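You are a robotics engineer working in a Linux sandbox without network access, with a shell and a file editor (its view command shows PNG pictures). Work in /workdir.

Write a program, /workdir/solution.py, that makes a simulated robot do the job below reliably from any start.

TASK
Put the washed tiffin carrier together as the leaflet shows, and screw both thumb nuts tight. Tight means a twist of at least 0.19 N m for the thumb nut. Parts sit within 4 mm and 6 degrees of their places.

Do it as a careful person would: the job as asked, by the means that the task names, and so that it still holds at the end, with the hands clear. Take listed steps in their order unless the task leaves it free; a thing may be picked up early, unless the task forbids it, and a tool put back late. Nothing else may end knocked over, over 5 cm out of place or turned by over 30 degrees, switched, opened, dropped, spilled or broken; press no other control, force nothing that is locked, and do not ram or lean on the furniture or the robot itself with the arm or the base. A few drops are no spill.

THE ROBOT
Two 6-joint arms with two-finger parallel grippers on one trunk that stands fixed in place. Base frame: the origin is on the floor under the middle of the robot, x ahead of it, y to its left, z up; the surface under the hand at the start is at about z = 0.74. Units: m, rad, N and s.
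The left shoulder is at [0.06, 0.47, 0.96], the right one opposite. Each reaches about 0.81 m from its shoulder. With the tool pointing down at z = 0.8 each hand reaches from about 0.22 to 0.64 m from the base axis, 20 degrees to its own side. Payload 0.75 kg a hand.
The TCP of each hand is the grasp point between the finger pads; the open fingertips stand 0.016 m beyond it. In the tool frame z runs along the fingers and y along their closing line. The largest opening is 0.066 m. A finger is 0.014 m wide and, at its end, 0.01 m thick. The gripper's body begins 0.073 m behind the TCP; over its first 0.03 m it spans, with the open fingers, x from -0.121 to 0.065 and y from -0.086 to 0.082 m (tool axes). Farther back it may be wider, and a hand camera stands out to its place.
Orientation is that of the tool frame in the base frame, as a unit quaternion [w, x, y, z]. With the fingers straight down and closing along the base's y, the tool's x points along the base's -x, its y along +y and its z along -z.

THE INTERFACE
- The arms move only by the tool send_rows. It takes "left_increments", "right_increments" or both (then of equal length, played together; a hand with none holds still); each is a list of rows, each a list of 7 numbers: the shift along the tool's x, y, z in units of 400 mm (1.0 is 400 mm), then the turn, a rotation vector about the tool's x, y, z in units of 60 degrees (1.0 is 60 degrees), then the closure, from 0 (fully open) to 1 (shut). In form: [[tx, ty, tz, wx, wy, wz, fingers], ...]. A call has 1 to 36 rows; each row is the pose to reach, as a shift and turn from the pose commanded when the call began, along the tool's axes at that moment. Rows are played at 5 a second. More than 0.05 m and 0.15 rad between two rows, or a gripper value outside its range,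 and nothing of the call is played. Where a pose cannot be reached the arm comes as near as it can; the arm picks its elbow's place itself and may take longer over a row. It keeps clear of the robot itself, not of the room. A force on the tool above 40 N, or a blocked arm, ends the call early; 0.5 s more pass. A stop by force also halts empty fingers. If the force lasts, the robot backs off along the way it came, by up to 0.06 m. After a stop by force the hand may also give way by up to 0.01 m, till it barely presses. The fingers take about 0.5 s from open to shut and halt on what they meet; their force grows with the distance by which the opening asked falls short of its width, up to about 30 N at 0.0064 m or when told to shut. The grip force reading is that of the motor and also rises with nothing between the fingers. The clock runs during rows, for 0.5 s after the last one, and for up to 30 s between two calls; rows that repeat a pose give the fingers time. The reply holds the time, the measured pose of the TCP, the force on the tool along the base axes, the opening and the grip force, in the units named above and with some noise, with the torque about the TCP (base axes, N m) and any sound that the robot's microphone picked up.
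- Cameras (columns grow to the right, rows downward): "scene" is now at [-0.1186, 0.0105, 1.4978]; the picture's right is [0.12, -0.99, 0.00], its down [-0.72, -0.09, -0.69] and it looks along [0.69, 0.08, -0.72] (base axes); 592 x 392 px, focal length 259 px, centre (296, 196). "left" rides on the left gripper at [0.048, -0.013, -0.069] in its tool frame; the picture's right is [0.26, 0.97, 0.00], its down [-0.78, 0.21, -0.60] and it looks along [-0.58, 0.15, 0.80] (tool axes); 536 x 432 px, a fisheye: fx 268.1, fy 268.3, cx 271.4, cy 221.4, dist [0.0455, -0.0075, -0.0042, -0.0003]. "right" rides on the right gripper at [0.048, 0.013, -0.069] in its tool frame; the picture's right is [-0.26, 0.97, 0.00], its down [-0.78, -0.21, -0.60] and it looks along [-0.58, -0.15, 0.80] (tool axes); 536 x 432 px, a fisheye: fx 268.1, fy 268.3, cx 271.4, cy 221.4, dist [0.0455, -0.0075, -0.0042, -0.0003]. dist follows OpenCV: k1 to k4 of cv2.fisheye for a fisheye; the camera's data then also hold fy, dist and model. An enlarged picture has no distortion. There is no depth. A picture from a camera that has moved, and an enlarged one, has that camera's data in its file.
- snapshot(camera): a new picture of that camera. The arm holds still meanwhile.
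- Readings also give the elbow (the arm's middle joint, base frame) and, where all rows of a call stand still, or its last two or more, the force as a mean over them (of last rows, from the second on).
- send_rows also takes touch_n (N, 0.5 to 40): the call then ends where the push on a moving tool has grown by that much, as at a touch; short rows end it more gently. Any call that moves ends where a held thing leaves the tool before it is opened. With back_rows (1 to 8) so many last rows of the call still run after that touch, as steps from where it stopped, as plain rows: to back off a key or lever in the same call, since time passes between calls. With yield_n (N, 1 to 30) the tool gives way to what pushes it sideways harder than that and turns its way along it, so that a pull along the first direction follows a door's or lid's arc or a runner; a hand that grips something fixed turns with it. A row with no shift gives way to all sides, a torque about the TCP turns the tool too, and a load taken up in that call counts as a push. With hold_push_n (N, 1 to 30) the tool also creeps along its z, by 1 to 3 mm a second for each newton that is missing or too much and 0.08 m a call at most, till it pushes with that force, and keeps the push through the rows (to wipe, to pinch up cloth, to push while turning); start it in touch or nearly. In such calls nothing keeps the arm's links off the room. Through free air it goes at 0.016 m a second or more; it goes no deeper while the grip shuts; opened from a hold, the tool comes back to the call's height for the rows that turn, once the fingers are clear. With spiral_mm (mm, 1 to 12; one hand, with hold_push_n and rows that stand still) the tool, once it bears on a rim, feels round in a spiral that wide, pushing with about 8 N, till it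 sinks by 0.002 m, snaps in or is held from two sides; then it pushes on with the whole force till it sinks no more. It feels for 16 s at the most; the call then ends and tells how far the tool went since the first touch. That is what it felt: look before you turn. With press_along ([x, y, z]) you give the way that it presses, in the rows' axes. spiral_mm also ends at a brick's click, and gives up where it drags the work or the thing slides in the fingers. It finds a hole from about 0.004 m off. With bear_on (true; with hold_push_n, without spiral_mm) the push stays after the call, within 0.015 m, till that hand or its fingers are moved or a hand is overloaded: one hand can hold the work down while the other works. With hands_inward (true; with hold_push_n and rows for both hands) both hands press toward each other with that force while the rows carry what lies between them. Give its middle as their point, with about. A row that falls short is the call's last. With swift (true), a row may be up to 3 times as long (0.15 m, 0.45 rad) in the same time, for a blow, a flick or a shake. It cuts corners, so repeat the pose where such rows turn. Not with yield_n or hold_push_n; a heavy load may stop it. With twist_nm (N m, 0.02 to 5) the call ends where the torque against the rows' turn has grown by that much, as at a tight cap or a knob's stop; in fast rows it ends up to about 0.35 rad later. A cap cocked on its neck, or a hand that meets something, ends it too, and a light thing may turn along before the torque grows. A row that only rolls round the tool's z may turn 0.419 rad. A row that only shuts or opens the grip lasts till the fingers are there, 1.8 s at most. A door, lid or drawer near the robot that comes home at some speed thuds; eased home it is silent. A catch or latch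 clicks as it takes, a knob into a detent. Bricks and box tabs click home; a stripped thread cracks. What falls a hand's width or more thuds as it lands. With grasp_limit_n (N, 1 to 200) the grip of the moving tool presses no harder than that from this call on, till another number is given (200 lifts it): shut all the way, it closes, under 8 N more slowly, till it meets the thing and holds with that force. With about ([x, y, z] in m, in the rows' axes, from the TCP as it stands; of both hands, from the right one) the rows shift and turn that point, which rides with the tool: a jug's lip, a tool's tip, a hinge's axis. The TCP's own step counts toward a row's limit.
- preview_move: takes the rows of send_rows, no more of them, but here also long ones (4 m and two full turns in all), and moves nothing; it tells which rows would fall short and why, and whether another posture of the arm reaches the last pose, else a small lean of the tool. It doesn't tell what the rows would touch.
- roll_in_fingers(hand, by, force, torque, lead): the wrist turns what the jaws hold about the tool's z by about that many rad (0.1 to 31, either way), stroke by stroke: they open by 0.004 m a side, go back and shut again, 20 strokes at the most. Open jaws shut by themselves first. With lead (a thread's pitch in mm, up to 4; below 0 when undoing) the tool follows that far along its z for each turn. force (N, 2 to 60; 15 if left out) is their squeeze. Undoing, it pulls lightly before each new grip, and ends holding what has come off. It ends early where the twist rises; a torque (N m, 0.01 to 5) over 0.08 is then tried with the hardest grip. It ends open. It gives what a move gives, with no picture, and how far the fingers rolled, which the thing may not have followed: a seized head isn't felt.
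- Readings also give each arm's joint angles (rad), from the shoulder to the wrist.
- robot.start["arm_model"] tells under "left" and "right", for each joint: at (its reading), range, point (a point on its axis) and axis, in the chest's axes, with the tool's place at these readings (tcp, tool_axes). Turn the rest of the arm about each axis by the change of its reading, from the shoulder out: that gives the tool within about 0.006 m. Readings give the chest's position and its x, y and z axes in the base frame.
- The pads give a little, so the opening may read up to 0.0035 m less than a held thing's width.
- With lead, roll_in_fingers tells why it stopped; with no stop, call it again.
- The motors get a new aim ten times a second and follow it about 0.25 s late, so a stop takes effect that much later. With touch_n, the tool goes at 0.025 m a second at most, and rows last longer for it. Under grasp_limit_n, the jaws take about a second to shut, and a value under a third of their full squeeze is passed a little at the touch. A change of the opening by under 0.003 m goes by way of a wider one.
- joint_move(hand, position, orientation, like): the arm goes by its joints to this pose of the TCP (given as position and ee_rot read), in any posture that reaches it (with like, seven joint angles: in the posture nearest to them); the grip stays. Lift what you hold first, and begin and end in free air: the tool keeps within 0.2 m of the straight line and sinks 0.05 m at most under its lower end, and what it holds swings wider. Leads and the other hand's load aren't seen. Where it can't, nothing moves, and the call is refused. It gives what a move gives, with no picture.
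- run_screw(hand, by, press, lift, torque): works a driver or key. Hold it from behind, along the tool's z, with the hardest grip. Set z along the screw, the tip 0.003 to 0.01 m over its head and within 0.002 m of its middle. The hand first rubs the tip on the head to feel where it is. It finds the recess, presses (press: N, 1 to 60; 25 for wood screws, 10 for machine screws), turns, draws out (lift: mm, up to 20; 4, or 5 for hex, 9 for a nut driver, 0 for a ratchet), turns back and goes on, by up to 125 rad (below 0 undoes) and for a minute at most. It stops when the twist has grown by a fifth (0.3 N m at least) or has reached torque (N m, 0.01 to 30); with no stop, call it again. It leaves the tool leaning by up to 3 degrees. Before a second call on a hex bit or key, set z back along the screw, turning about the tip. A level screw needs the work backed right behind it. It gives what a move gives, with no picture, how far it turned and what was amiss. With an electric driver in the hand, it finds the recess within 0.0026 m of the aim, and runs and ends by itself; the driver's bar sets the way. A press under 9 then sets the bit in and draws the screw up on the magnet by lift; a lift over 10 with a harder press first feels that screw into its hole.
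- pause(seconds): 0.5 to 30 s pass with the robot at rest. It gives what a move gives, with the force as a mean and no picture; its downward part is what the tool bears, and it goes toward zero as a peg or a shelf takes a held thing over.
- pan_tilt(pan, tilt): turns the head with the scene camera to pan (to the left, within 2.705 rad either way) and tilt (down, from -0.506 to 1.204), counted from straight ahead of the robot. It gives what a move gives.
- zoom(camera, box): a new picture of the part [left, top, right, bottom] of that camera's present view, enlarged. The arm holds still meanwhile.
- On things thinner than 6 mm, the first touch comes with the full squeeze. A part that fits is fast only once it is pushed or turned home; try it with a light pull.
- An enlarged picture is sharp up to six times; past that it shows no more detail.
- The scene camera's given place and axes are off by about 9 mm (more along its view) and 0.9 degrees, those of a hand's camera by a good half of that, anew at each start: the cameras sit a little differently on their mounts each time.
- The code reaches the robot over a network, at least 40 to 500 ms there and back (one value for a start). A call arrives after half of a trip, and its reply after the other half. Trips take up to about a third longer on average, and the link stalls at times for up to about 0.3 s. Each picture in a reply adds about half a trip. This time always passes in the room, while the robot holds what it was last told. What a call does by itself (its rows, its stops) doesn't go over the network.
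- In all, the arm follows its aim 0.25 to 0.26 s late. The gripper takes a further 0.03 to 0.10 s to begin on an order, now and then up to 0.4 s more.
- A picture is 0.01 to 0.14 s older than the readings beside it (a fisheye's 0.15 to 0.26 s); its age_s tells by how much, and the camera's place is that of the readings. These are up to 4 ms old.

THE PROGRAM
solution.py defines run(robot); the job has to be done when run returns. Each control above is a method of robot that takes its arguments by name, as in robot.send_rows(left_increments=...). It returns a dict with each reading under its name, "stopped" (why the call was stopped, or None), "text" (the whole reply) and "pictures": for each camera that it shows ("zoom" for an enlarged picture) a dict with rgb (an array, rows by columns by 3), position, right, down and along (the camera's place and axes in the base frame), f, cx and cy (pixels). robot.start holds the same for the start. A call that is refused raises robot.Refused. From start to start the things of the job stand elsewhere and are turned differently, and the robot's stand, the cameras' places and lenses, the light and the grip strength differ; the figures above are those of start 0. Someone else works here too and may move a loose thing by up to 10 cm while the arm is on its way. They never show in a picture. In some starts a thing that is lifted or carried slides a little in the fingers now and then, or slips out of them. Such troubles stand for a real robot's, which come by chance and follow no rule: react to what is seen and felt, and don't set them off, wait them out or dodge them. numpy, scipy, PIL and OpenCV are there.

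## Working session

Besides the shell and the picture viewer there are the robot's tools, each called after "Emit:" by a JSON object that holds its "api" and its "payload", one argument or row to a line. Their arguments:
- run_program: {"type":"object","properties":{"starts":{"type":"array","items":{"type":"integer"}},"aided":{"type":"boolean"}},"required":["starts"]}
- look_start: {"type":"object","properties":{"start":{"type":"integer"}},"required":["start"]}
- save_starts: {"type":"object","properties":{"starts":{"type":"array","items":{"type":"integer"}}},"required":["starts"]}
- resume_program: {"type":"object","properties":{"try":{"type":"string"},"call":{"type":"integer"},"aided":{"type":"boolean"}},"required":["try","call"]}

Start 0 reads:
time_s: 0.0
left_position: [0.3727, 0.1891, 1.0072]
left_ee_rot: [-0.008, 0.002, 1.0, 0.007]
left_force: [-0.2, 0.3, 0.7]
left_wrist_torque: [-0.02, -0.03, -0.01]
left_gripper_width: 0.0662
left_finger_force: 0.0
left_joint angles: [0.731, 0.23, 0.0, 1.447, 0.0, 1.487, 0.728]
left_elbow: [0.1511, 0.3853, 1.2395]
right_position: [0.3431, -0.0774, 1.0013]
right_ee_rot: [-0.007, -0.004, 1.0, -0.01]
right_force: [0.0, 0.6, 0.6]
right_wrist_torque: [-0.03, 0.01, -0.01]
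right_gripper_width: 0.066
right_finger_force: 0.2
right_joint angles: [0.946, 0.469, 0.0, 1.101, 0.002, 1.595, 0.937]
right_elbow: [0.1669, -0.3171, 1.2008]
chest position: [-0.0001, 0.0001, 0.9599]
chest axes: [[1.0, 0.0, 0.0], [0.0, 1.0, 0.0], [0.0, 0.0, 1.0]]
head pan, tilt: [0.119, 0.81]
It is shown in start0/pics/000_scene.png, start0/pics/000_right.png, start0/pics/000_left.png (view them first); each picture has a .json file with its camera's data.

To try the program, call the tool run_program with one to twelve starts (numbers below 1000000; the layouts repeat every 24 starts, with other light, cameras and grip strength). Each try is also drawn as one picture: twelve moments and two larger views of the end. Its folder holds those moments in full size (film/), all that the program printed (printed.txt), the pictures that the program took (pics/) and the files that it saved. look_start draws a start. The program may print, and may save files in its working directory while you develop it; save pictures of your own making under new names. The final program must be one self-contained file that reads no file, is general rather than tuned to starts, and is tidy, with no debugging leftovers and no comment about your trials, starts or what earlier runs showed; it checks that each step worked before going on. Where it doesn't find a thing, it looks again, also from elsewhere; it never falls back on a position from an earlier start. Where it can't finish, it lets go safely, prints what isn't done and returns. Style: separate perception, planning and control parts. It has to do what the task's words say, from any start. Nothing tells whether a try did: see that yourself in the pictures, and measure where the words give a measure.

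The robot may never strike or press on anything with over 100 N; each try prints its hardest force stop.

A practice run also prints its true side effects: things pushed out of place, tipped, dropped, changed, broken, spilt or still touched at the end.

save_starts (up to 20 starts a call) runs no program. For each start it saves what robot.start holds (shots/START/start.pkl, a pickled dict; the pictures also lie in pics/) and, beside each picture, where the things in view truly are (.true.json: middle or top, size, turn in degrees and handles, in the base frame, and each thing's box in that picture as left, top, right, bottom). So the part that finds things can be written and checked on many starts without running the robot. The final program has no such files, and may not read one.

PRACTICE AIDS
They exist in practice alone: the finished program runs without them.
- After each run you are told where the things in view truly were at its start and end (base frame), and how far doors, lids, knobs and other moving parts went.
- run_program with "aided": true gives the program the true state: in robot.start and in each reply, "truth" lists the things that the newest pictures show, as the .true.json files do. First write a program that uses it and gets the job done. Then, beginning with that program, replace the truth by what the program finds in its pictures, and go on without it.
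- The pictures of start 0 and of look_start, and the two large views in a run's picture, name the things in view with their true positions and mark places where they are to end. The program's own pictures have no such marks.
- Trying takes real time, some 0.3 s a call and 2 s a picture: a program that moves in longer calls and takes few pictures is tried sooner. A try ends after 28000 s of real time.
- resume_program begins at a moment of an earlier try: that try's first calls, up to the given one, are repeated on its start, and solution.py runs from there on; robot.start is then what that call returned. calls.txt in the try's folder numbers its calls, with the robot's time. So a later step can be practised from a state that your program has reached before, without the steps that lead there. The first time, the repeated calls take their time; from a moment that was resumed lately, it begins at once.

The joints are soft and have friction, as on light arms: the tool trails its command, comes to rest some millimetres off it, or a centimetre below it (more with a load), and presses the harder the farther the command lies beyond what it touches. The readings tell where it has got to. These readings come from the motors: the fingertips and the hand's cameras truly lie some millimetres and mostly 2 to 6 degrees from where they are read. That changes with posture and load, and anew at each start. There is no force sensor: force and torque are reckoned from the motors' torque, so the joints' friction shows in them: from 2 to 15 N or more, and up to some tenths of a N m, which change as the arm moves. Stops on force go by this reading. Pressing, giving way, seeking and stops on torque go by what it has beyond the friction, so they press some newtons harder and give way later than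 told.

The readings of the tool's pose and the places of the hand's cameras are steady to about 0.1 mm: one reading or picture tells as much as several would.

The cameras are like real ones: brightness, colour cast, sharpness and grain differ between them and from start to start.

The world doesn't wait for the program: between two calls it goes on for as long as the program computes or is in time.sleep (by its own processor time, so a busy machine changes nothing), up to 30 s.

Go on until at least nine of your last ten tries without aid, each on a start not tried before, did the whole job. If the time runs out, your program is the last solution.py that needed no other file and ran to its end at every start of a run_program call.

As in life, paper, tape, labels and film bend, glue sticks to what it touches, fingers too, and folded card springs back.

```bash
cd /workdir && ls -laR . | head -50 && for f in start0/pics/*.json; do echo $f; cat $f; echo; done; nproc; free -g; python3 -c "import cv2, numpy, scipy; print(cv2.__version__, numpy.__version__, scipy.__version__)"
```

```text
.:
total 16
drwxr-xr-x  4 agent agent 4096 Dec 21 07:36 .
drwxr-xr-x 22 root  root  4096 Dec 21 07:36 ..
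drwxr-xr-x  2 agent agent 4096 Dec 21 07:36 pics
drwxr-xr-x  3 agent agent 4096 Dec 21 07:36 start0

./pics:
total 8
drwxr-xr-x 2 agent agent 4096 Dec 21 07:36 .
drwxr-xr-x 4 agent agent 4096 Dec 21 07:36 ..

./start0:
total 12
drwxr-xr-x 3 agent agent 4096 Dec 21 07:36 .
drwxr-xr-x 4 agent agent 4096 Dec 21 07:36 ..
drwxr-xr-x 2 agent agent 4096 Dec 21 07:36 pics

./start0/pics:
total 896
drwxr-xr-x 2 agent agent   4096 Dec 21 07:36 .
drwxr-xr-x 3 agent agent   4096 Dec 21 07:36 ..
-rw-r--r-- 1 agent agent    275 Jan  1  1970 000_left.json
-rw-r--r-- 1 agent agent 304422 Jan  1  1970 000_left.png
-rw-r--r-- 1 agent agent    279 Jan  1  1970 000_right.json
-rw-r--r-- 1 agent agent 291143 Jan  1  1970 000_right.png
-rw-r--r-- 1 agent agent    199 Jan  1  1970 000_scene.json
-rw-r--r-- 1 agent agent 291747 Jan  1  1970 000_scene.png
start0/pics/000_left.json
{"position": [0.3258, 0.1753, 1.0776], "right": [-0.2529, 0.9674, 0.0175], "down": [0.7858, 0.1948, 0.587], "along": [0.5645, 0.1621, -0.8094], "f": 268.1, "cx": 271.4, "cy": 221.4, "fy": 268.3, "dist": [0.0455, -0.0075, -0.0042, -0.0003], "model": "fisheye", "age_s": 0.162}
start0/pics/000_right.json
{"position": [0.2967, -0.0642, 1.0716], "right": [0.2489, 0.9683, -0.0222], "down": [0.7858, -0.1884, 0.5891], "along": [0.5662, -0.1641, -0.8078], "f": 268.1, "cx": 271.4, "cy": 221.4, "fy": 268.3, "dist": [0.0455, -0.0075, -0.0042, -0.0003], "model": "fisheye", "age_s": 0.207}
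start0/pics/000_scene.json
{"position": [-0.1186, 0.0105, 1.4978], "right": [0.1177, -0.9931, 0.0], "down": [-0.7189, -0.0852, -0.6899], "along": [0.6851, 0.0812, -0.7239], "f": 258.7, "cx": 296.0, "cy": 196.0, "age_s": 0.021}
2
               total        used        free      shared  buff/cache   available
Mem:               3           0           3           0           0           3
Swap:              0           0           0
4.12.0 2.3.5 1.16.1
```

View /workdir/start0/pics/000_scene.png

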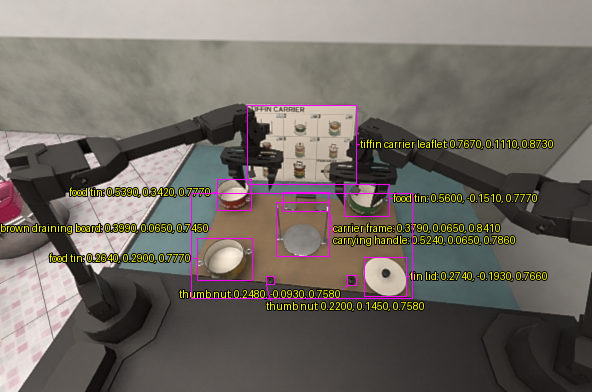

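View /workdir/start0/pics/000_right.png

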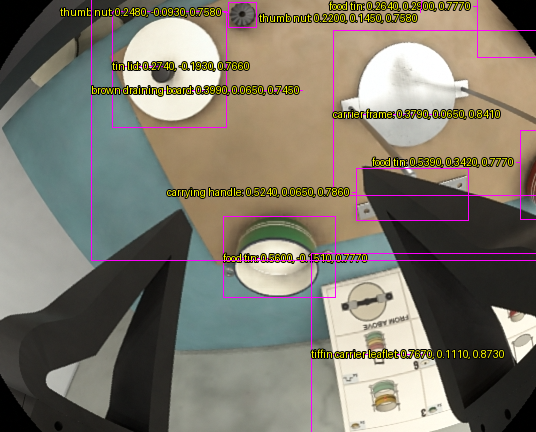

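View /workdir/start0/pics/000_left.png

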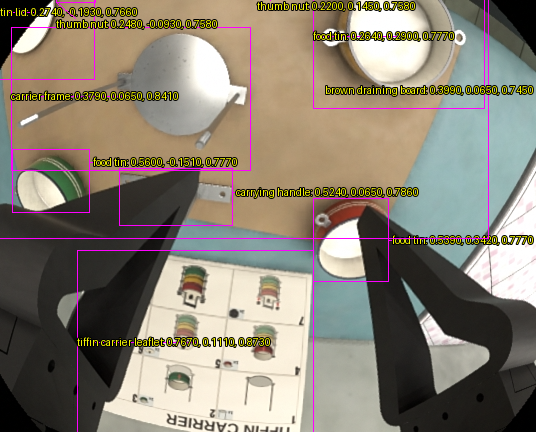

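Emit:
{"api": "save_starts", "payload": {
  "starts": [0,1,2,3,4,5,6,7,8,9,10,11]
}}

```text
shots/0: start.pkl, pics/000_scene.true.json, pics/000_right.true.json, pics/000_left.true.json
shots/1: start.pkl, pics/000_scene.true.json, pics/000_right.true.json, pics/000_left.true.json
shots/2: start.pkl, pics/000_scene.true.json, pics/000_right.true.json, pics/000_left.true.json
shots/3: start.pkl, pics/000_scene.true.json, pics/000_right.true.json, pics/000_left.true.json
shots/4: start.pkl, pics/000_scene.true.json, pics/000_right.true.json, pics/000_left.true.json
shots/5: start.pkl, pics/000_scene.true.json, pics/000_right.true.json, pics/000_left.true.json
shots/6: start.pkl, pics/000_scene.true.json, pics/000_right.true.json, pics/000_left.true.json
shots/7: start.pkl, pics/000_scene.true.json, pics/000_right.true.json, pics/000_left.true.json
shots/8: start.pkl, pics/000_scene.true.json, pics/000_right.true.json, pics/000_left.true.json
shots/9: start.pkl, pics/000_scene.true.json, pics/000_right.true.json, pics/000_left.true.json
shots/10: start.pkl, pics/000_scene.true.json, pics/000_right.true.json, pics/000_left.true.json
shots/11: start.pkl, pics/000_scene.true.json, pics/000_right.true.json, pics/000_left.true.json
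```

Emit:
{"api": "look_start", "payload": {
  "start": 1
}}

```text
time_s: 0.0
left_position: [0.3518, 0.021, 0.9628]
left_ee_rot: [-0.007, 0.003, 1.0, 0.01]
left_force: [1.1, -0.2, 0.5]
left_wrist_torque: [-0.03, 0.0, 0.03]
left_gripper_width: 0.0661
left_finger_force: 0.1
left_joint angles: [0.995, 0.71, 0.0, 0.813, 0.0, 1.644, 0.988]
left_elbow: [0.1902, 0.2692, 1.1494]
right_position: [0.3381, -0.2457, 1.0432]
right_ee_rot: [-0.007, -0.001, 1.0, -0.006]
right_force: [-0.4, 0.4, 0.2]
right_wrist_torque: [0.0, -0.03, 0.0]
right_gripper_width: 0.0658
right_finger_force: 0.0
right_joint angles: [0.679, 0.007, 0.0, 1.618, 0.0, 1.536, 0.677]
right_elbow: [0.1079, -0.4307, 1.2612]
chest position: [-0.0001, 0.0002, 0.96]
chest axes: [[1.0, -0.0002, 0.0], [0.0002, 1.0, 0.0], [0.0, 0.0, 1.0]]
head pan, tilt: [0.0, 0.885]
pictures: runs/002_start1/pics/000_scene.png, runs/002_start1/pics/000_right.png, runs/002_start1/pics/000_left.png
```

```bash
cd /workdir && ls -R shots/0 && cat shots/0/pics/000_scene.true.json && python3 -c "
import pickle
s=pickle.load(open('shots/0/start.pkl','rb'))
for k,v in s.items():
    if k=='pictures':
        for kk,vv in v.items(): print(kk,{a:(b.shape if hasattr(b,'shape') else b) for a,b in vv.items()})
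    else: print(k, repr(v))
"
```

```text
shots/0:
pics
start.pkl

shots/0/pics:
000_left.json
000_left.png
000_left.true.json
000_right.json
000_right.png
000_right.true.json
000_scene.json
000_scene.png
000_scene.true.json
{"time_s": 0.0, "things": [{"name": "carrier frame", "centre": [0.379, 0.065, 0.841], "size": [0.168, 0.128, 0.181], "yaw": -90.0, "tilt": 0, "foot_top_z": [0.75, 0.931], "box": [276, 202, 329, 256]}, {"name": "food tin", "centre": [0.56, -0.151, 0.777], "size": [0.166, 0.121, 0.055], "yaw": 89.0, "tilt": 0, "foot_top_z": [0.75, 0.805], "box": [344, 184, 389, 216]}, {"name": "food tin", "centre": [0.264, 0.29, 0.777], "size": [0.166, 0.121, 0.055], "yaw": -68.0, "tilt": 0, "foot_top_z": [0.75, 0.805], "box": [197, 238, 252, 280]}, {"name": "food tin", "centre": [0.539, 0.342, 0.777], "size": [0.166, 0.121, 0.055], "yaw": 63.0, "tilt": 0, "foot_top_z": [0.75, 0.805], "box": [217, 179, 251, 210]}, {"name": "tin lid", "centre": [0.274, -0.193, 0.766], "size": [0.122, 0.122, 0.032], "yaw": 95.0, "tilt": 0, "foot_top_z": [0.75, 0.782], "box": [364, 257, 406, 296]}, {"name": "carrying handle", "centre": [0.524, 0.065, 0.786], "size": [0.172, 0.026, 0.072], "yaw": -87.0, "tilt": 0, "foot_top_z": [0.75, 0.822], "box": [283, 192, 329, 211]}, {"name": "thumb nut", "centre": [0.248, -0.093, 0.758], "size": [0.026, 0.026, 0.017], "yaw": 86.0, "tilt": 0, "foot_top_z": [0.75, 0.767], "box": [347, 275, 356, 285]}, {"name": "thumb nut", "centre": [0.22, 0.145, 0.758], "size": [0.026, 0.026, 0.017], "yaw": -110.0, "tilt": 0, "foot_top_z": [0.75, 0.767], "box": [266, 276, 274, 284]}, {"name": "brown draining board", "centre": [0.399, 0.065, 0.745], "size": [0.66, 0.36, 0.01], "yaw": -90.0, "tilt": 0, "foot_top_z": [0.74, 0.75], "box": [191, 193, 412, 298]}, {"name":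 "tiffin carrier leaflet", "centre": [0.767, 0.111, 0.873], "size": [0.42, 0.193, 0.265], "yaw": -87.0, "tilt": 0, "foot_top_z": [0.74, 1.005], "box": [247, 105, 356, 184]}]}stopped None
text 'time_s: 0.0\nleft_position: [0.3727, 0.1891, 1.0072]\nleft_ee_rot: [-0.008, 0.002, 1.0, 0.007]\nleft_force: [-0.2, 0.3, 0.7]\nleft_wrist_torque: [-0.02, -0.03, -0.01]\nleft_gripper_width: 0.0662\nleft_finger_force: 0.0\nleft_joint angles: [0.731, 0.23, 0.0, 1.447, 0.0, 1.487, 0.728]\nleft_elbow: [0.1511, 0.3853, 1.2395]\nright_position: [0.3431, -0.0774, 1.0013]\nright_ee_rot: [-0.007, -0.004, 1.0, -0.01]\nright_force: [0.0, 0.6, 0.6]\nright_wrist_torque: [-0.03, 0.01, -0.01]\nright_gripper_width: 0.066\nright_finger_force: 0.2\nright_joint angles: [0.946, 0.469, 0.0, 1.101, 0.002, 1.595, 0.937]\nright_elbow: [0.1669, -0.3171, 1.2008]\nchest position: [-0.0001, 0.0001, 0.9599]\nchest axes: [[1.0, 0.0, 0.0], [0.0, 1.0, 0.0], [0.0, 0.0, 1.0]]\nhead pan, tilt: [0.119, 0.81]'
time_s 0.0
left_position [0.3727, 0.1891, 1.0072]
left_ee_rot [-0.008, 0.002, 1.0, 0.007]
left_force [-0.2, 0.3, 0.7]
left_wrist_torque [-0.02, -0.03, -0.01]
left_gripper_width 0.0662
left_finger_force 0.0
left_joint angles [0.731, 0.23, 0.0, 1.447, 0.0, 1.487, 0.728]
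left_elbow [0.1511, 0.3853, 1.2395]
right_position [0.3431, -0.0774, 1.0013]
right_ee_rot [-0.007, -0.004, 1.0, -0.01]
right_force [0.0, 0.6, 0.6]
right_wrist_torque [-0.03, 0.01, -0.01]
right_gripper_width 0.066
right_finger_force 0.2
right_joint angles [0.946, 0.469, 0.0, 1.101, 0.002, 1.595, 0.937]
right_elbow [0.1669, -0.3171, 1.2008]
chest position [-0.0001, 0.0001, 0.9599]
chest axes [[1.0, 0.0, 0.0], [0.0, 1.0, 0.0], [0.0, 0.0, 1.0]]
head pan, tilt [0.119, 0.81]
scene {'position': (3,), 'right': (3,), 'down': (3,), 'along': (3,), 'f': 258.7, 'cx': 296.0, 'cy': 196.0, 'age_s': 0.021, 'rgb': (392, 592, 3)}
right {'position': (3,), 'right': (3,), 'down': (3,), 'along': (3,), 'f': 268.1, 'cx': 271.4, 'cy': 221.4, 'fy': 268.3, 'dist': (4,), 'model': 'fisheye', 'age_s': 0.207, 'rgb': (432, 536, 3)}
left {'position': (3,), 'right': (3,), 'down': (3,), 'along': (3,), 'f': 268.1, 'cx': 271.4, 'cy': 221.4, 'fy': 268.3, 'dist': (4,), 'model': 'fisheye', 'age_s': 0.162, 'rgb': (432, 536, 3)}
arm_model {'left': {'at': [0.73199, 0.22969, 0.00017, 1.44688, 0.0, 1.48685, 0.72798], 'range': [[-3.05433, 3.05433], [-1.81514, 1.22173], [0.0, 0.0], [0.03491, 3.10669], [-3.05433, 3.05433], [-1.8326, 2.19911], [-3.05433, 3.05433]], 'point': [[0.06, 0.47, -0.048], [0.06, 0.47, 0.0], [0.06, 0.47, 0.0], [0.154, 0.3856, 0.2786], [0.3019, 0.2527, 0.2574], [0.3759, 0.1862, 0.2469], [0.3742, 0.1878, 0.1422]], 'axis': [[0.0, 0.0, -1.0], [0.6683, 0.7439, 0.0], [0.0, 0.0, 0.0], [0.6683, 0.7439, 0.0], [-0.7397, 0.6646, 0.1056], [0.6683, 0.7439, 0.0], [0.0162, -0.0146, 0.9998]], 'slides': [False, False, False, False, False, False, False], 'tcp': [0.3727, 0.1892, 0.0472], 'tool_axes': [[-0.9999, 0.0031, 0.0155], [0.0033, 0.9999, 0.0146], [-0.0154, 0.0146, -0.9998]]}, 'right': {'at': [0.94562, 0.4688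, 0.0, 1.1013, 0.00122, 1.59523, 0.93794], 'range': [[-3.05433, 3.05433], [-1.81514, 1.22173], [0.0, 0.0], [0.03491, 3.10669], [-3.05433, 3.05433], [-1.8326, 2.19911], [-3.05433, 3.05433]], 'point': [[0.06, -0.47, -0.0481], [0.06, -0.47, 0.0], [0.06, -0.47, 0.0], [0.1704, -0.317, 0.2407], [0.2875, -0.1549, 0.2409], [0.346, -0.0738, 0.241], [0.3444, -0.0757, 0.1363]], 'axis': [[0.0, 0.0, 1.0], [-0.8108, 0.5853, 0.0], [0.0, 0.0, 0.0], [-0.8108, 0.5853, 0.0], [0.5853, 0.8108, 0.0008], [-0.8108, 0.5853, 0.0012], [-0.0148, -0.0184, -0.9997]], 'slides': [False, False, False, False, False, False, False], 'tcp': [0.3431, -0.0775, 0.0413], 'tool_axes': [[-0.9999, -0.0068, 0.0141], [-0.007, 0.9998, -0.0183], [-0.014, -0.0184, -0.9997]]}}
```

Emit:
{"api": "save_starts", "payload": {
  "starts": [12,13,14,15,16,17,18,19,20,21,22,23]
}}

```text
shots/12: start.pkl, pics/000_scene.true.json, pics/000_right.true.json, pics/000_left.true.json
shots/13: start.pkl, pics/000_scene.true.json, pics/000_right.true.json, pics/000_left.true.json
shots/14: start.pkl, pics/000_scene.true.json, pics/000_right.true.json, pics/000_left.true.json
shots/15: start.pkl, pics/000_scene.true.json, pics/000_right.true.json, pics/000_left.true.json
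shots/16: start.pkl, pics/000_scene.true.json, pics/000_right.true.json, pics/000_left.true.json
shots/17: start.pkl, pics/000_scene.true.json, pics/000_right.true.json, pics/000_left.true.json
shots/18: start.pkl, pics/000_scene.true.json, pics/000_right.true.json, pics/000_left.true.json
shots/19: start.pkl, pics/000_scene.true.json, pics/000_right.true.json, pics/000_left.true.json
shots/20: start.pkl, pics/000_scene.true.json, pics/000_right.true.json, pics/000_left.true.json
shots/21: start.pkl, pics/000_scene.true.json, pics/000_right.true.json, pics/000_left.true.json
shots/22: start.pkl, pics/000_scene.true.json, pics/000_right.true.json, pics/000_left.true.json
shots/23: start.pkl, pics/000_scene.true.json, pics/000_right.true.json, pics/000_left.true.json
```

```bash
cd /workdir && mkdir -p tmp && python3 -c "
import json,pickle,numpy as np,cv2
for s in range(24):
    T={}
    t=json.load(open(f'shots/{s}/pics/000_scene.true.json'))['things']
    st=pickle.load(open(f'shots/{s}/start.pkl','rb'))
    print('==',s, st['left_position'],st['right_position'],st['head pan, tilt'], np.round(st['pictures']['scene']['position'],3), st['pictures']['scene']['f'])
    for x in t: print('   ',x['name'],x['centre'],x['size'],x['yaw'],x['foot_top_z'])
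ims=[cv2.imread(f'shots/{s}/pics/000_scene.png') for s in range(24)]
for k in range(2):
    rows=[np.hstack(ims[k*12+r*3:k*12+r*3+3]) for r in range(4)]
    cv2.imwrite(f'tmp/all{k}.png',np.vstack(rows))
"
```

```text
== 0 [0.3727, 0.1891, 1.0072] [0.3431, -0.0774, 1.0013] [0.119, 0.81] [-0.119  0.01   1.498] 258.7
    carrier frame [0.379, 0.065, 0.841] [0.168, 0.128, 0.181] -90.0 [0.75, 0.931]
    food tin [0.56, -0.151, 0.777] [0.166, 0.121, 0.055] 89.0 [0.75, 0.805]
    food tin [0.264, 0.29, 0.777] [0.166, 0.121, 0.055] -68.0 [0.75, 0.805]
    food tin [0.539, 0.342, 0.777] [0.166, 0.121, 0.055] 63.0 [0.75, 0.805]
    tin lid [0.274, -0.193, 0.766] [0.122, 0.122, 0.032] 95.0 [0.75, 0.782]
    carrying handle [0.524, 0.065, 0.786] [0.172, 0.026, 0.072] -87.0 [0.75, 0.822]
    thumb nut [0.248, -0.093, 0.758] [0.026, 0.026, 0.017] 86.0 [0.75, 0.767]
    thumb nut [0.22, 0.145, 0.758] [0.026, 0.026, 0.017] -110.0 [0.75, 0.767]
    brown draining board [0.399, 0.065, 0.745] [0.66, 0.36, 0.01] -90.0 [0.74, 0.75]
    tiffin carrier leaflet [0.767, 0.111, 0.873] [0.42, 0.193, 0.265] -87.0 [0.74, 1.005]
== 1 [0.3518, 0.021, 0.9628] [0.3381, -0.2457, 1.0432] [0.0, 0.885] [-0.123  0.     1.491] 238.2
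    carrier frame [0.385, -0.06, 0.841] [0.168, 0.128, 0.181] -90.0 [0.75, 0.931]
    food tin [0.548, -0.351, 0.777] [0.166, 0.121, 0.055] -116.0 [0.75, 0.805]
    food tin [0.32, 0.148, 0.777] [0.166, 0.121, 0.055] -96.0 [0.75, 0.805]
    food tin [0.515, 0.242, 0.777] [0.166, 0.121, 0.055] 51.0 [0.75, 0.805]
    tin lid [0.292, -0.308, 0.766] [0.122, 0.122, 0.032] 146.0 [0.75, 0.782]
    carrying handle [0.519, -0.126, 0.786] [0.172, 0.026, 0.072] -75.0 [0.75, 0.822]
    thumb nut [0.305, -0.19, 0.758] [0.026, 0.026, 0.017] -81.0 [0.75, 0.767]
    thumb nut [0.426, -0.186, 0.758] [0.026, 0.026, 0.017] -25.0 [0.75, 0.767]
    brown draining board [0.405, -0.06, 0.745] [0.66, 0.36, 0.01] -90.0 [0.74, 0.75]
    tiffin carrier leaflet [0.747, -0.008, 0.873] [0.42, 0.193, 0.265] -91.0 [0.74, 1.005]
== 2 [0.3764, 0.3329, 1.0619] [0.2864, -0.0304, 1.0518] [0.143, 0.848] [-0.121  0.012  1.494] 246.5
    carrier frame [0.355, 0.081, 0.841] [0.168, 0.128, 0.181] 99.0 [0.75, 0.931]
    food tin [0.548, -0.174, 0.777] [0.166, 0.121, 0.055] -95.0 [0.75, 0.805]
    food tin [0.281, 0.306, 0.777] [0.166, 0.121, 0.055] 99.0 [0.75, 0.805]
    food tin [0.522, 0.313, 0.777] [0.166, 0.121, 0.055] -47.0 [0.75, 0.805]
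    tin lid [0.297, -0.147, 0.766] [0.122, 0.122, 0.032] -143.0 [0.75, 0.782]
    carrying handle [0.524, 0.091, 0.786] [0.172, 0.026, 0.072] -87.0 [0.75, 0.822]
    thumb nut [0.608, 0.123, 0.748] [0.026, 0.026, 0.017] -135.0 [0.74, 0.757]
    thumb nut [0.201, 0.108, 0.752] [0.026, 0.026, 0.017] 129.0 [0.733, 0.771]
    brown draining board [0.399, 0.092, 0.745] [0.66, 0.36, 0.01] -90.0 [0.74, 0.75]
== 3 [0.3434, 0.0797, 0.9644] [0.4087, -0.2575, 1.0167] [-0.148, 1.061] [-0.136 -0.011  1.478] 249.7
    carrier frame [0.423, 0.004, 0.841] [0.168, 0.128, 0.181] -89.0 [0.75, 0.931]
    food tin [0.553, -0.311, 0.777] [0.166, 0.121, 0.055] -38.0 [0.75, 0.805]
    food tin [0.322, 0.197, 0.777] [0.166, 0.121, 0.055] -75.0 [0.75, 0.805]
    food tin [0.551, 0.254, 0.777] [0.166, 0.121, 0.055] 91.0 [0.75, 0.805]
    tin lid [0.353, -0.25, 0.766] [0.122, 0.122, 0.032] 70.0 [0.75, 0.782]
    carrying handle [0.579, 0.048, 0.786] [0.172, 0.026, 0.072] -81.0 [0.75, 0.822]
    thumb nut [0.328, -0.109, 0.758] [0.026, 0.026, 0.017] 78.0 [0.75, 0.767]
    thumb nut [0.525, -0.03, 0.758] [0.026, 0.026, 0.017] -171.0 [0.75, 0.767]
    brown draining board [0.443, 0.005, 0.745] [0.66, 0.36, 0.01] -89.0 [0.74, 0.75]
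    tiffin carrier leaflet [0.767, 0.048, 0.873] [0.42, 0.193, 0.265] -90.0 [0.74, 1.005]
== 4 [0.3496, 0.048, 1.0219] [0.3441, -0.2379, 1.0729] [-0.365, 0.754] [-0.121 -0.033  1.503] 243.8
    carrier frame [0.487, -0.124, 0.841] [0.168, 0.128, 0.181] -89.0 [0.75, 0.931]
    food tin [0.627, -0.388, 0.777] [0.166, 0.121, 0.055] 77.0 [0.75, 0.805]
    food tin [0.399, 0.178, 0.777] [0.166, 0.121, 0.055] -23.0 [0.75, 0.805]
    food tin [0.594, 0.098, 0.777] [0.166, 0.121, 0.055] -84.0 [0.75, 0.805]
    tin lid [0.447, -0.412, 0.766] [0.122, 0.122, 0.032] -121.0 [0.75, 0.782]
    carrying handle [0.607, -0.098, 0.786] [0.172, 0.026, 0.072] 89.0 [0.75, 0.822]
    thumb nut [0.328, -0.131, 0.758] [0.026, 0.026, 0.017] -168.0 [0.75, 0.767]
    thumb nut [0.315, 0.02, 0.752] [0.026, 0.026, 0.017] 177.0 [0.736, 0.769]
    brown draining board [0.507, -0.124, 0.745] [0.66, 0.36, 0.01] -89.0 [0.74, 0.75]
== 5 [0.2846, 0.0499, 1.0546] [0.3996, -0.3413, 1.012] [-0.23, 1.061] [-0.137 -0.016  1.477] 251.6
    carrier frame [0.438, -0.077, 0.841] [0.168, 0.128, 0.181] -90.0 [0.75, 0.931]
    food tin [0.62, -0.331, 0.777] [0.166, 0.121, 0.055] 85.0 [0.75, 0.805]
    food tin [0.33, 0.192, 0.777] [0.166, 0.121, 0.055] -53.0 [0.75, 0.805]
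    food tin [0.566, 0.137, 0.777] [0.166, 0.121, 0.055] 52.0 [0.75, 0.805]
    tin lid [0.336, -0.309, 0.766] [0.122, 0.122, 0.032] -136.0 [0.75, 0.782]
    carrying handle [0.604, -0.097, 0.786] [0.172, 0.026, 0.072] 64.0 [0.75, 0.822]
    thumb nut [0.256, -0.13, 0.748] [0.026, 0.026, 0.017] -15.0 [0.74, 0.757]
    thumb nut [0.362, 0.056, 0.758] [0.026, 0.026, 0.017] -158.0 [0.75, 0.767]
    brown draining board [0.458, -0.077, 0.745] [0.66, 0.36, 0.01] -90.0 [0.74, 0.75]
== 6 [0.3502, 0.0435, 1.0186] [0.3384, -0.2458, 1.0485] [0.037, 0.672] [-0.111  0.004  1.51 ] 229.8
    carrier frame [0.498, -0.1, 0.841] [0.168, 0.128, 0.181] 98.0 [0.75, 0.931]
    food tin [0.684, -0.397, 0.777] [0.166, 0.121, 0.055] -113.0 [0.75, 0.805]
    food tin [0.452, 0.154, 0.777] [0.166, 0.121, 0.055] 168.0 [0.75, 0.805]
    food tin [0.677, 0.134, 0.777] [0.166, 0.121, 0.055] 59.0 [0.75, 0.805]
    tin lid [0.505, -0.346, 0.766] [0.122, 0.122, 0.032] 179.0 [0.75, 0.782]
    carrying handle [0.658, -0.097, 0.786] [0.172, 0.026, 0.072] 113.0 [0.75, 0.822]
    thumb nut [0.365, -0.251, 0.748] [0.026, 0.026, 0.017] 99.0 [0.74, 0.757]
    thumb nut [0.387, -0.325, 0.758] [0.026, 0.026, 0.017] -106.0 [0.75, 0.767]
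    brown draining board [0.555, -0.155, 0.745] [0.66, 0.36, 0.01] -87.0 [0.74, 0.75]
== 7 [0.3709, 0.1918, 0.9942] [0.3329, -0.1151, 0.9999] [-0.136, 0.808] [-0.119 -0.012  1.498] 290.6
    carrier frame [0.453, 0.048, 0.841] [0.168, 0.128, 0.181] -177.0 [0.75, 0.931]
    food tin [0.566, -0.197, 0.777] [0.166, 0.121, 0.055] -154.0 [0.75, 0.805]
    food tin [0.405, 0.261, 0.777] [0.166, 0.121, 0.055] -82.0 [0.75, 0.805]
    food tin [0.603, 0.191, 0.777] [0.166, 0.121, 0.055] 179.0 [0.75, 0.805]
    tin lid [0.375, -0.213, 0.766] [0.122, 0.122, 0.032] -91.0 [0.75, 0.782]
    carrying handle [0.516, -0.058, 0.786] [0.172, 0.026, 0.072] -176.0 [0.75, 0.822]
    thumb nut [0.265, 0.079, 0.748] [0.026, 0.026, 0.017] -168.0 [0.74, 0.757]
    thumb nut [0.279, -0.237, 0.758] [0.026, 0.026, 0.017] -35.0 [0.75, 0.767]
    brown draining board [0.458, 0.006, 0.745] [0.66, 0.36, 0.01] -91.0 [0.74, 0.75]
== 8 [0.3218, 0.1477, 1.0464] [0.3132, -0.1645, 1.0524] [-0.23, 0.789] [-0.119 -0.021  1.5  ] 262.4
    carrier frame [0.432, 0.003, 0.841] [0.168, 0.128, 0.181] 89.0 [0.75, 0.931]
    food tin [0.598, -0.249, 0.777] [0.166, 0.121, 0.055] 108.0 [0.75, 0.805]
    food tin [0.353, 0.261, 0.777] [0.166, 0.121, 0.055] 93.0 [0.75, 0.805]
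    food tin [0.588, 0.238, 0.777] [0.166, 0.121, 0.055] 108.0 [0.75, 0.805]
    tin lid [0.406, -0.293, 0.766] [0.122, 0.122, 0.032] -140.0 [0.75, 0.782]
    carrying handle [0.607, -0.012, 0.786] [0.172, 0.026, 0.072] -76.0 [0.75, 0.822]
    thumb nut [0.262, 0.001, 0.748] [0.026, 0.026, 0.017] 71.0 [0.74, 0.757]
    thumb nut [0.287, -0.265, 0.758] [0.026, 0.026, 0.017] -110.0 [0.75, 0.767]
    brown draining board [0.459, -0.044, 0.745] [0.66, 0.36, 0.01] -89.0 [0.74, 0.75]
== 9 [0.2878, 0.0239, 1.0397] [0.3667, -0.3754, 1.0077] [-0.368, 0.967] [-0.133 -0.028  1.485] 262.7
    carrier frame [0.438, -0.133, 0.841] [0.168, 0.128, 0.181] 4.0 [0.75, 0.931]
    food tin [0.559, -0.411, 0.777] [0.166, 0.121, 0.055] 41.0 [0.75, 0.805]
    food tin [0.35, 0.13, 0.777] [0.166, 0.121, 0.055] -126.0 [0.75, 0.805]
    food tin [0.535, 0.043, 0.777] [0.166, 0.121, 0.055] -83.0 [0.75, 0.805]
    tin lid [0.342, -0.426, 0.766] [0.122, 0.122, 0.032] -68.0 [0.75, 0.782]
    carrying handle [0.577, -0.176, 0.786] [0.172, 0.026, 0.072] -85.0 [0.75, 0.822]
    thumb nut [0.32, -0.264, 0.758] [0.026, 0.026, 0.017] -137.0 [0.75, 0.767]
    thumb nut [0.313, -0.196, 0.758] [0.026, 0.026, 0.017] 138.0 [0.75, 0.767]
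    brown draining board [0.452, -0.18, 0.745] [0.66, 0.36, 0.01] -88.0 [0.74, 0.75]
== 10 [0.2877, -0.0144, 0.9873] [0.4328, -0.4015, 1.0385] [-0.129, 0.925] [-0.126 -0.011  1.488] 255.0
    carrier frame [0.386, -0.126, 0.841] [0.168, 0.128, 0.181] -90.0 [0.75, 0.931]
    food tin [0.525, -0.385, 0.777] [0.166, 0.121, 0.055] -7.0 [0.75, 0.805]
    food tin [0.331, 0.178, 0.777] [0.166, 0.121, 0.055] 102.0 [0.75, 0.805]
    food tin [0.538, 0.122, 0.777] [0.166, 0.121, 0.055] -166.0 [0.75, 0.805]
    tin lid [0.319, -0.389, 0.766] [0.122, 0.122, 0.032] -97.0 [0.75, 0.782]
    carrying handle [0.549, -0.104, 0.786] [0.172, 0.026, 0.072] -3.0 [0.75, 0.822]
    thumb nut [0.349, -0.278, 0.758] [0.026, 0.026, 0.017] 49.0 [0.75, 0.767]
    thumb nut [0.215, -0.277, 0.752] [0.026, 0.026, 0.017] 61.0 [0.733, 0.771]
    brown draining board [0.406, -0.126, 0.745] [0.66, 0.36, 0.01] -90.0 [0.74, 0.75]
== 11 [0.3456, 0.0748, 1.0237] [0.3079, -0.1748, 1.0814] [-0.005, 0.955] [-0.127 -0.     1.486] 227.6
    carrier frame [0.372, -0.053, 0.841] [0.168, 0.128, 0.181] -91.0 [0.75, 0.931]
    food tin [0.522, -0.344, 0.777] [0.166, 0.121, 0.055] -58.0 [0.75, 0.805]
    food tin [0.298, 0.15, 0.777] [0.166, 0.121, 0.055] 138.0 [0.75, 0.805]
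    food tin [0.499, 0.166, 0.777] [0.166, 0.121, 0.055] -109.0 [0.75, 0.805]
    tin lid [0.284, -0.277, 0.766] [0.122, 0.122, 0.032] 36.0 [0.75, 0.782]
    carrying handle [0.48, -0.173, 0.786] [0.172, 0.026, 0.072] -174.0 [0.75, 0.822]
    thumb nut [0.606, -0.06, 0.748] [0.026, 0.026, 0.017] 14.0 [0.74, 0.757]
    thumb nut [0.196, -0.163, 0.753] [0.026, 0.026, 0.017] 90.0 [0.737, 0.769]
    brown draining board [0.392, -0.053, 0.745] [0.66, 0.36, 0.01] -91.0 [0.74, 0.75]
    tiffin carrier leaflet [0.744, 0.023, 0.873] [0.42, 0.193, 0.265] -90.0 [0.74, 1.005]
== 12 [0.2884, -0.0131, 0.9944] [0.3485, -0.3155, 1.0423] [-0.225, 1.08] [-0.138 -0.016  1.476] 224.7
    carrier frame [0.421, -0.17, 0.841] [0.168, 0.128, 0.181] -90.0 [0.75, 0.931]
    food tin [0.575, -0.439, 0.777] [0.166, 0.121, 0.055] 91.0 [0.75, 0.805]
    food tin [0.358, 0.133, 0.777] [0.166, 0.121, 0.055] -111.0 [0.75, 0.805]
    food tin [0.546, 0.144, 0.777] [0.166, 0.121, 0.055] 105.0 [0.75, 0.805]
    tin lid [0.383, -0.482, 0.766] [0.122, 0.122, 0.032] 1.0 [0.75, 0.782]
    carrying handle [0.597, -0.064, 0.786] [0.172, 0.026, 0.072] -128.0 [0.75, 0.822]
    thumb nut [0.528, -0.273, 0.758] [0.026, 0.026, 0.017] 76.0 [0.75, 0.767]
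    thumb nut [0.266, -0.271, 0.758] [0.026, 0.026, 0.017] 49.0 [0.75, 0.767]
    brown draining board [0.441, -0.17, 0.745] [0.66, 0.36, 0.01] -90.0 [0.74, 0.75]
== 13 [0.3329, 0.1192, 1.0234] [0.3245, -0.1387, 1.0067] [-0.22, 1.086] [-0.139 -0.015  1.476] 248.4
    carrier frame [0.414, -0.025, 0.841] [0.168, 0.128, 0.181] -114.0 [0.75, 0.931]
    food tin [0.521, -0.251, 0.777] [0.166, 0.121, 0.055] 169.0 [0.75, 0.805]
    food tin [0.305, 0.286, 0.777] [0.166, 0.121, 0.055] -61.0 [0.75, 0.805]
    food tin [0.532, 0.286, 0.777] [0.166, 0.121, 0.055] 123.0 [0.75, 0.805]
    tin lid [0.316, -0.313, 0.766] [0.122, 0.122, 0.032] 52.0 [0.75, 0.782]
    carrying handle [0.577, -0.047, 0.786] [0.172, 0.026, 0.072] 74.0 [0.75, 0.822]
    thumb nut [0.477, 0.147, 0.758] [0.026, 0.026, 0.017] -177.0 [0.75, 0.767]
    thumb nut [0.209, -0.12, 0.751] [0.026, 0.026, 0.017] 98.0 [0.738, 0.764]
    brown draining board [0.4, -0.025, 0.745] [0.66, 0.36, 0.01] -90.0 [0.74, 0.75]
== 14 [0.3088, 0.174, 1.0945] [0.3911, -0.1428, 0.9658] [0.03, 0.77] [-0.116  0.003  1.502] 266.2
    carrier frame [0.452, -0.013, 0.841] [0.168, 0.128, 0.181] -103.0 [0.75, 0.931]
    food tin [0.566, -0.256, 0.777] [0.166, 0.121, 0.055] -2.0 [0.75, 0.805]
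    food tin [0.334, 0.337, 0.777] [0.166, 0.121, 0.055] -168.0 [0.75, 0.805]
    food tin [0.555, 0.266, 0.777] [0.166, 0.121, 0.055] -96.0 [0.75, 0.805]
    tin lid [0.361, -0.24, 0.766] [0.122, 0.122, 0.032] -108.0 [0.75, 0.782]
    carrying handle [0.607, 0.065, 0.786] [0.172, 0.026, 0.072] 60.0 [0.75, 0.822]
    thumb nut [0.264, 0.033, 0.75] [0.026, 0.026, 0.017] 59.0 [0.737, 0.764]
    thumb nut [0.335, -0.063, 0.758] [0.026, 0.026, 0.017] -97.0 [0.75, 0.767]
    brown draining board [0.456, 0.062, 0.745] [0.66, 0.36, 0.01] -90.0 [0.74, 0.75]
    tiffin carrier leaflet [0.793, -0.071, 0.873] [0.42, 0.193, 0.265] -92.0 [0.74, 1.005]
== 15 [0.3526, 0.0024, 0.987] [0.3689, -0.3239, 0.9903] [-0.339, 1.026] [-0.137 -0.025  1.48 ] 256.0
    carrier frame [0.37, -0.108, 0.841] [0.168, 0.128, 0.181] 167.0 [0.75, 0.931]
    food tin [0.544, -0.355, 0.777] [0.166, 0.121, 0.055] 119.0 [0.75, 0.805]
    food tin [0.284, 0.195, 0.777] [0.166, 0.121, 0.055] 127.0 [0.75, 0.805]
    food tin [0.52, 0.227, 0.777] [0.166, 0.121, 0.055] -160.0 [0.75, 0.805]
    tin lid [0.324, -0.372, 0.766] [0.122, 0.122, 0.032] -69.0 [0.75, 0.782]
    carrying handle [0.636, -0.121, 0.752] [0.172, 0.026, 0.072] -82.0 [0.737, 0.766]
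    thumb nut [0.224, -0.109, 0.758] [0.026, 0.026, 0.017] 180.0 [0.75, 0.767]
    thumb nut [0.523, -0.221, 0.758] [0.026, 0.026, 0.017] 148.0 [0.75, 0.767]
    brown draining board [0.401, -0.052, 0.745] [0.66, 0.36, 0.01] -88.0 [0.74, 0.75]
== 16 [0.3127, 0.1656, 1.0877] [0.3322, -0.1189, 1.0221] [-0.106, 0.817] [-0.119 -0.009  1.497] 236.5
    carrier frame [0.505, -0.036, 0.841] [0.168, 0.128, 0.181] 0.0 [0.75, 0.931]
    food tin [0.586, -0.262, 0.777] [0.166, 0.121, 0.055] -122.0 [0.75, 0.805]
    food tin [0.324, 0.319, 0.777] [0.166, 0.121, 0.055] 54.0 [0.75, 0.805]
    food tin [0.554, 0.35, 0.777] [0.166, 0.121, 0.055] 84.0 [0.75, 0.805]
    tin lid [0.31, -0.137, 0.766] [0.122, 0.122, 0.032] 174.0 [0.75, 0.782]
    carrying handle [0.653, 0.111, 0.776] [0.172, 0.026, 0.072] -93.0 [0.74, 0.812]
    thumb nut [0.265, 0.104, 0.751] [0.026, 0.026, 0.017] -82.0 [0.738, 0.764]
    thumb nut [0.327, 0.167, 0.758] [0.026, 0.026, 0.017] 163.0 [0.75, 0.767]
    brown draining board [0.455, 0.04, 0.745] [0.66, 0.36, 0.01] -90.0 [0.74, 0.75]
== 17 [0.3512, 0.2269, 0.9883] [0.3426, -0.0791, 0.964] [0.354, 1.087] [-0.141  0.024  1.476] 235.0
    carrier frame [0.382, 0.037, 0.841] [0.168, 0.128, 0.181] -90.0 [0.75, 0.931]
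    food tin [0.558, -0.191, 0.777] [0.166, 0.121, 0.055] -101.0 [0.75, 0.805]
    food tin [0.294, 0.342, 0.777] [0.166, 0.121, 0.055] 177.0 [0.75, 0.805]
    food tin [0.488, 0.324, 0.777] [0.166, 0.121, 0.055] -59.0 [0.75, 0.805]
    tin lid [0.294, -0.201, 0.766] [0.122, 0.122, 0.032] -5.0 [0.75, 0.782]
    carrying handle [0.541, 0.045, 0.786] [0.172, 0.026, 0.072] -54.0 [0.75, 0.822]
    thumb nut [0.473, 0.161, 0.758] [0.026, 0.026, 0.017] 66.0 [0.75, 0.767]
    thumb nut [0.212, -0.058, 0.751] [0.026, 0.026, 0.017] 38.0 [0.737, 0.765]
    brown draining board [0.402, 0.037, 0.745] [0.66, 0.36, 0.01] -90.0 [0.74, 0.75]
== 18 [0.4015, 0.5851, 0.9522] [0.4148, -0.4038, 0.9953] [-0.269, 0.895] [-0.126 -0.022  1.49 ] 300.9
    carrier frame [0.382, -0.12, 0.841] [0.168, 0.128, 0.181] -91.0 [0.75, 0.931]
    food tin [0.52, -0.337, 0.777] [0.166, 0.121, 0.055] 66.0 [0.75, 0.805]
    food tin [0.284, 0.14, 0.777] [0.166, 0.121, 0.055] -132.0 [0.75, 0.805]
    food tin [0.516, 0.094, 0.777] [0.166, 0.121, 0.055] -173.0 [0.75, 0.805]
    tin lid [0.315, -0.38, 0.766] [0.122, 0.122, 0.032] -87.0 [0.75, 0.782]
    carrying handle [0.51, -0.088, 0.786] [0.172, 0.026, 0.072] -93.0 [0.75, 0.822]
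    thumb nut [0.234, -0.239, 0.758] [0.026, 0.026, 0.017] -109.0 [0.75, 0.767]
    thumb nut [0.253, -0.158, 0.758] [0.026, 0.026, 0.017] -124.0 [0.75, 0.767]
    steamer pot [0.322, 0.884, 0.827] [0.301, 0.258, 0.153] -123.0 [0.751, 0.904]
    brown draining board [0.402, -0.12, 0.745] [0.66, 0.36, 0.01] -91.0 [0.74, 0.75]
== 19 [0.39, 0.2191, 1.025] [0.3316, -0.1208, 1.0198] [-0.007, 0.836] [-1.200e-01 -1.000e-03  1.496e+00] 267.1
    carrier frame [0.425, 0.018, 0.841] [0.168, 0.128, 0.181] -90.0 [0.75, 0.931]
    food tin [0.536, -0.297, 0.777] [0.166, 0.121, 0.055] -77.0 [0.75, 0.805]
    food tin [0.321, 0.308, 0.777] [0.166, 0.121, 0.055] -99.0 [0.75, 0.805]
    food tin [0.571, 0.246, 0.777] [0.166, 0.121, 0.055] -145.0 [0.75, 0.805]
    tin lid [0.355, -0.263, 0.766] [0.122, 0.122, 0.032] -11.0 [0.75, 0.782]
    carrying handle [0.599, -0.002, 0.786] [0.172, 0.026, 0.072] -143.0 [0.75, 0.822]
    thumb nut [0.29, 0.127, 0.758] [0.026, 0.026, 0.017] 159.0 [0.75, 0.767]
    thumb nut [0.29, -0.001, 0.758] [0.026, 0.026, 0.017] 88.0 [0.75, 0.767]
    brown draining board [0.445, 0.018, 0.745] [0.66, 0.36, 0.01] -90.0 [0.74, 0.75]
== 20 [0.3537, 0.2236, 1.0052] [0.3227, -0.1429, 1.0331] [0.19, 0.843] [-0.122  0.016  1.495] 299.6
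    carrier frame [0.375, 0.018, 0.841] [0.168, 0.128, 0.181] -91.0 [0.75, 0.931]
    food tin [0.514, -0.194, 0.777] [0.166, 0.121, 0.055] 114.0 [0.75, 0.805]
    food tin [0.294, 0.261, 0.777] [0.166, 0.121, 0.055] 73.0 [0.75, 0.805]
    food tin [0.554, 0.227, 0.777] [0.166, 0.121, 0.055] -98.0 [0.75, 0.805]
    tin lid [0.312, -0.201, 0.766] [0.122, 0.122, 0.032] -91.0 [0.75, 0.782]
    carrying handle [0.565, 0.027, 0.786] [0.172, 0.026, 0.072] -92.0 [0.75, 0.822]
    thumb nut [0.235, 0.045, 0.758] [0.026, 0.026, 0.017] 124.0 [0.75, 0.767]
    thumb nut [0.219, -0.221, 0.758] [0.026, 0.026, 0.017] -62.0 [0.75, 0.767]
    brown draining board [0.395, 0.018, 0.745] [0.66, 0.36, 0.01] -91.0 [0.74, 0.75]
== 21 [0.3246, 0.1392, 1.0087] [0.3189, -0.1517, 1.0427] [-0.073, 0.887] [-0.123 -0.006  1.491] 225.8
    carrier frame [0.435, -0.01, 0.841] [0.168, 0.128, 0.181] -90.0 [0.75, 0.931]
    food tin [0.545, -0.277, 0.777] [0.166, 0.121, 0.055] -68.0 [0.75, 0.805]
    food tin [0.367, 0.29, 0.777] [0.166, 0.121, 0.055] -118.0 [0.75, 0.805]
    food tin [0.597, 0.17, 0.777] [0.166, 0.121, 0.055] 167.0 [0.75, 0.805]
    tin lid [0.329, -0.258, 0.766] [0.122, 0.122, 0.032] 115.0 [0.75, 0.782]
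    carrying handle [0.58, -0.01, 0.786] [0.172, 0.026, 0.072] -87.0 [0.75, 0.822]
    thumb nut [0.255, -0.087, 0.748] [0.026, 0.026, 0.017] 94.0 [0.74, 0.757]
    thumb nut [0.262, 0.014, 0.749] [0.026, 0.026, 0.017] 59.0 [0.74, 0.757]
    brown draining board [0.455, -0.01, 0.745] [0.66, 0.36, 0.01] -90.0 [0.74, 0.75]
== 22 [0.3916, 0.144, 0.9648] [0.375, -0.1832, 0.9987] [0.122, 1.007] [-0.129  0.01   1.478] 291.1
    carrier frame [0.427, 0.023, 0.841] [0.168, 0.128, 0.181] -91.0 [0.75, 0.931]
    food tin [0.578, -0.266, 0.777] [0.166, 0.121, 0.055] 114.0 [0.75, 0.805]
    food tin [0.353, 0.338, 0.777] [0.166, 0.121, 0.055] -14.0 [0.75, 0.805]
    food tin [0.593, 0.236, 0.777] [0.166, 0.121, 0.055] -6.0 [0.75, 0.805]
    tin lid [0.372, -0.276, 0.766] [0.122, 0.122, 0.032] -2.0 [0.75, 0.782]
    carrying handle [0.588, 0.063, 0.786] [0.172, 0.026, 0.072] 81.0 [0.75, 0.822]
    thumb nut [0.269, -0.099, 0.758] [0.026, 0.026, 0.017] -135.0 [0.75, 0.767]
    thumb nut [0.509, -0.093, 0.758] [0.026, 0.026, 0.017] 142.0 [0.75, 0.767]
    brown draining board [0.447, 0.022, 0.745] [0.66, 0.36, 0.01] -91.0 [0.74, 0.75]
    tiffin carrier leaflet [0.805, 0.156, 0.873] [0.42, 0.193, 0.265] -89.0 [0.74, 1.005]
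== 23 [0.3516, -0.0105, 0.9636] [0.3173, -0.3253, 1.0177] [0.035, 1.056] [-0.135  0.002  1.478] 262.9
    carrier frame [0.366, -0.175, 0.841] [0.168, 0.128, 0.181] 0.0 [0.75, 0.931]
    food tin [0.524, -0.404, 0.777] [0.166, 0.121, 0.055] -49.0 [0.75, 0.805]
    food tin [0.296, 0.175, 0.777] [0.166, 0.121, 0.055] -97.0 [0.75, 0.805]
    food tin [0.564, 0.078, 0.777] [0.166, 0.121, 0.055] 100.0 [0.75, 0.805]
    tin lid [0.313, -0.394, 0.766] [0.122, 0.122, 0.032] -112.0 [0.75, 0.782]
    carrying handle [0.637, -0.136, 0.752] [0.172, 0.026, 0.072] -87.0 [0.737, 0.766]
    thumb nut [0.24, -0.126, 0.758] [0.026, 0.026, 0.017] -134.0 [0.75, 0.767]
    thumb nut [0.216, -0.27, 0.748] [0.026, 0.026, 0.017] 143.0 [0.74, 0.757]
    brown draining board [0.409, -0.118, 0.745] [0.66, 0.36, 0.01] -87.0 [0.74, 0.75]
    tiffin carrier leaflet [0.771, -0.025, 0.873] [0.42, 0.193, 0.265] -88.0 [0.74, 1.005]
```

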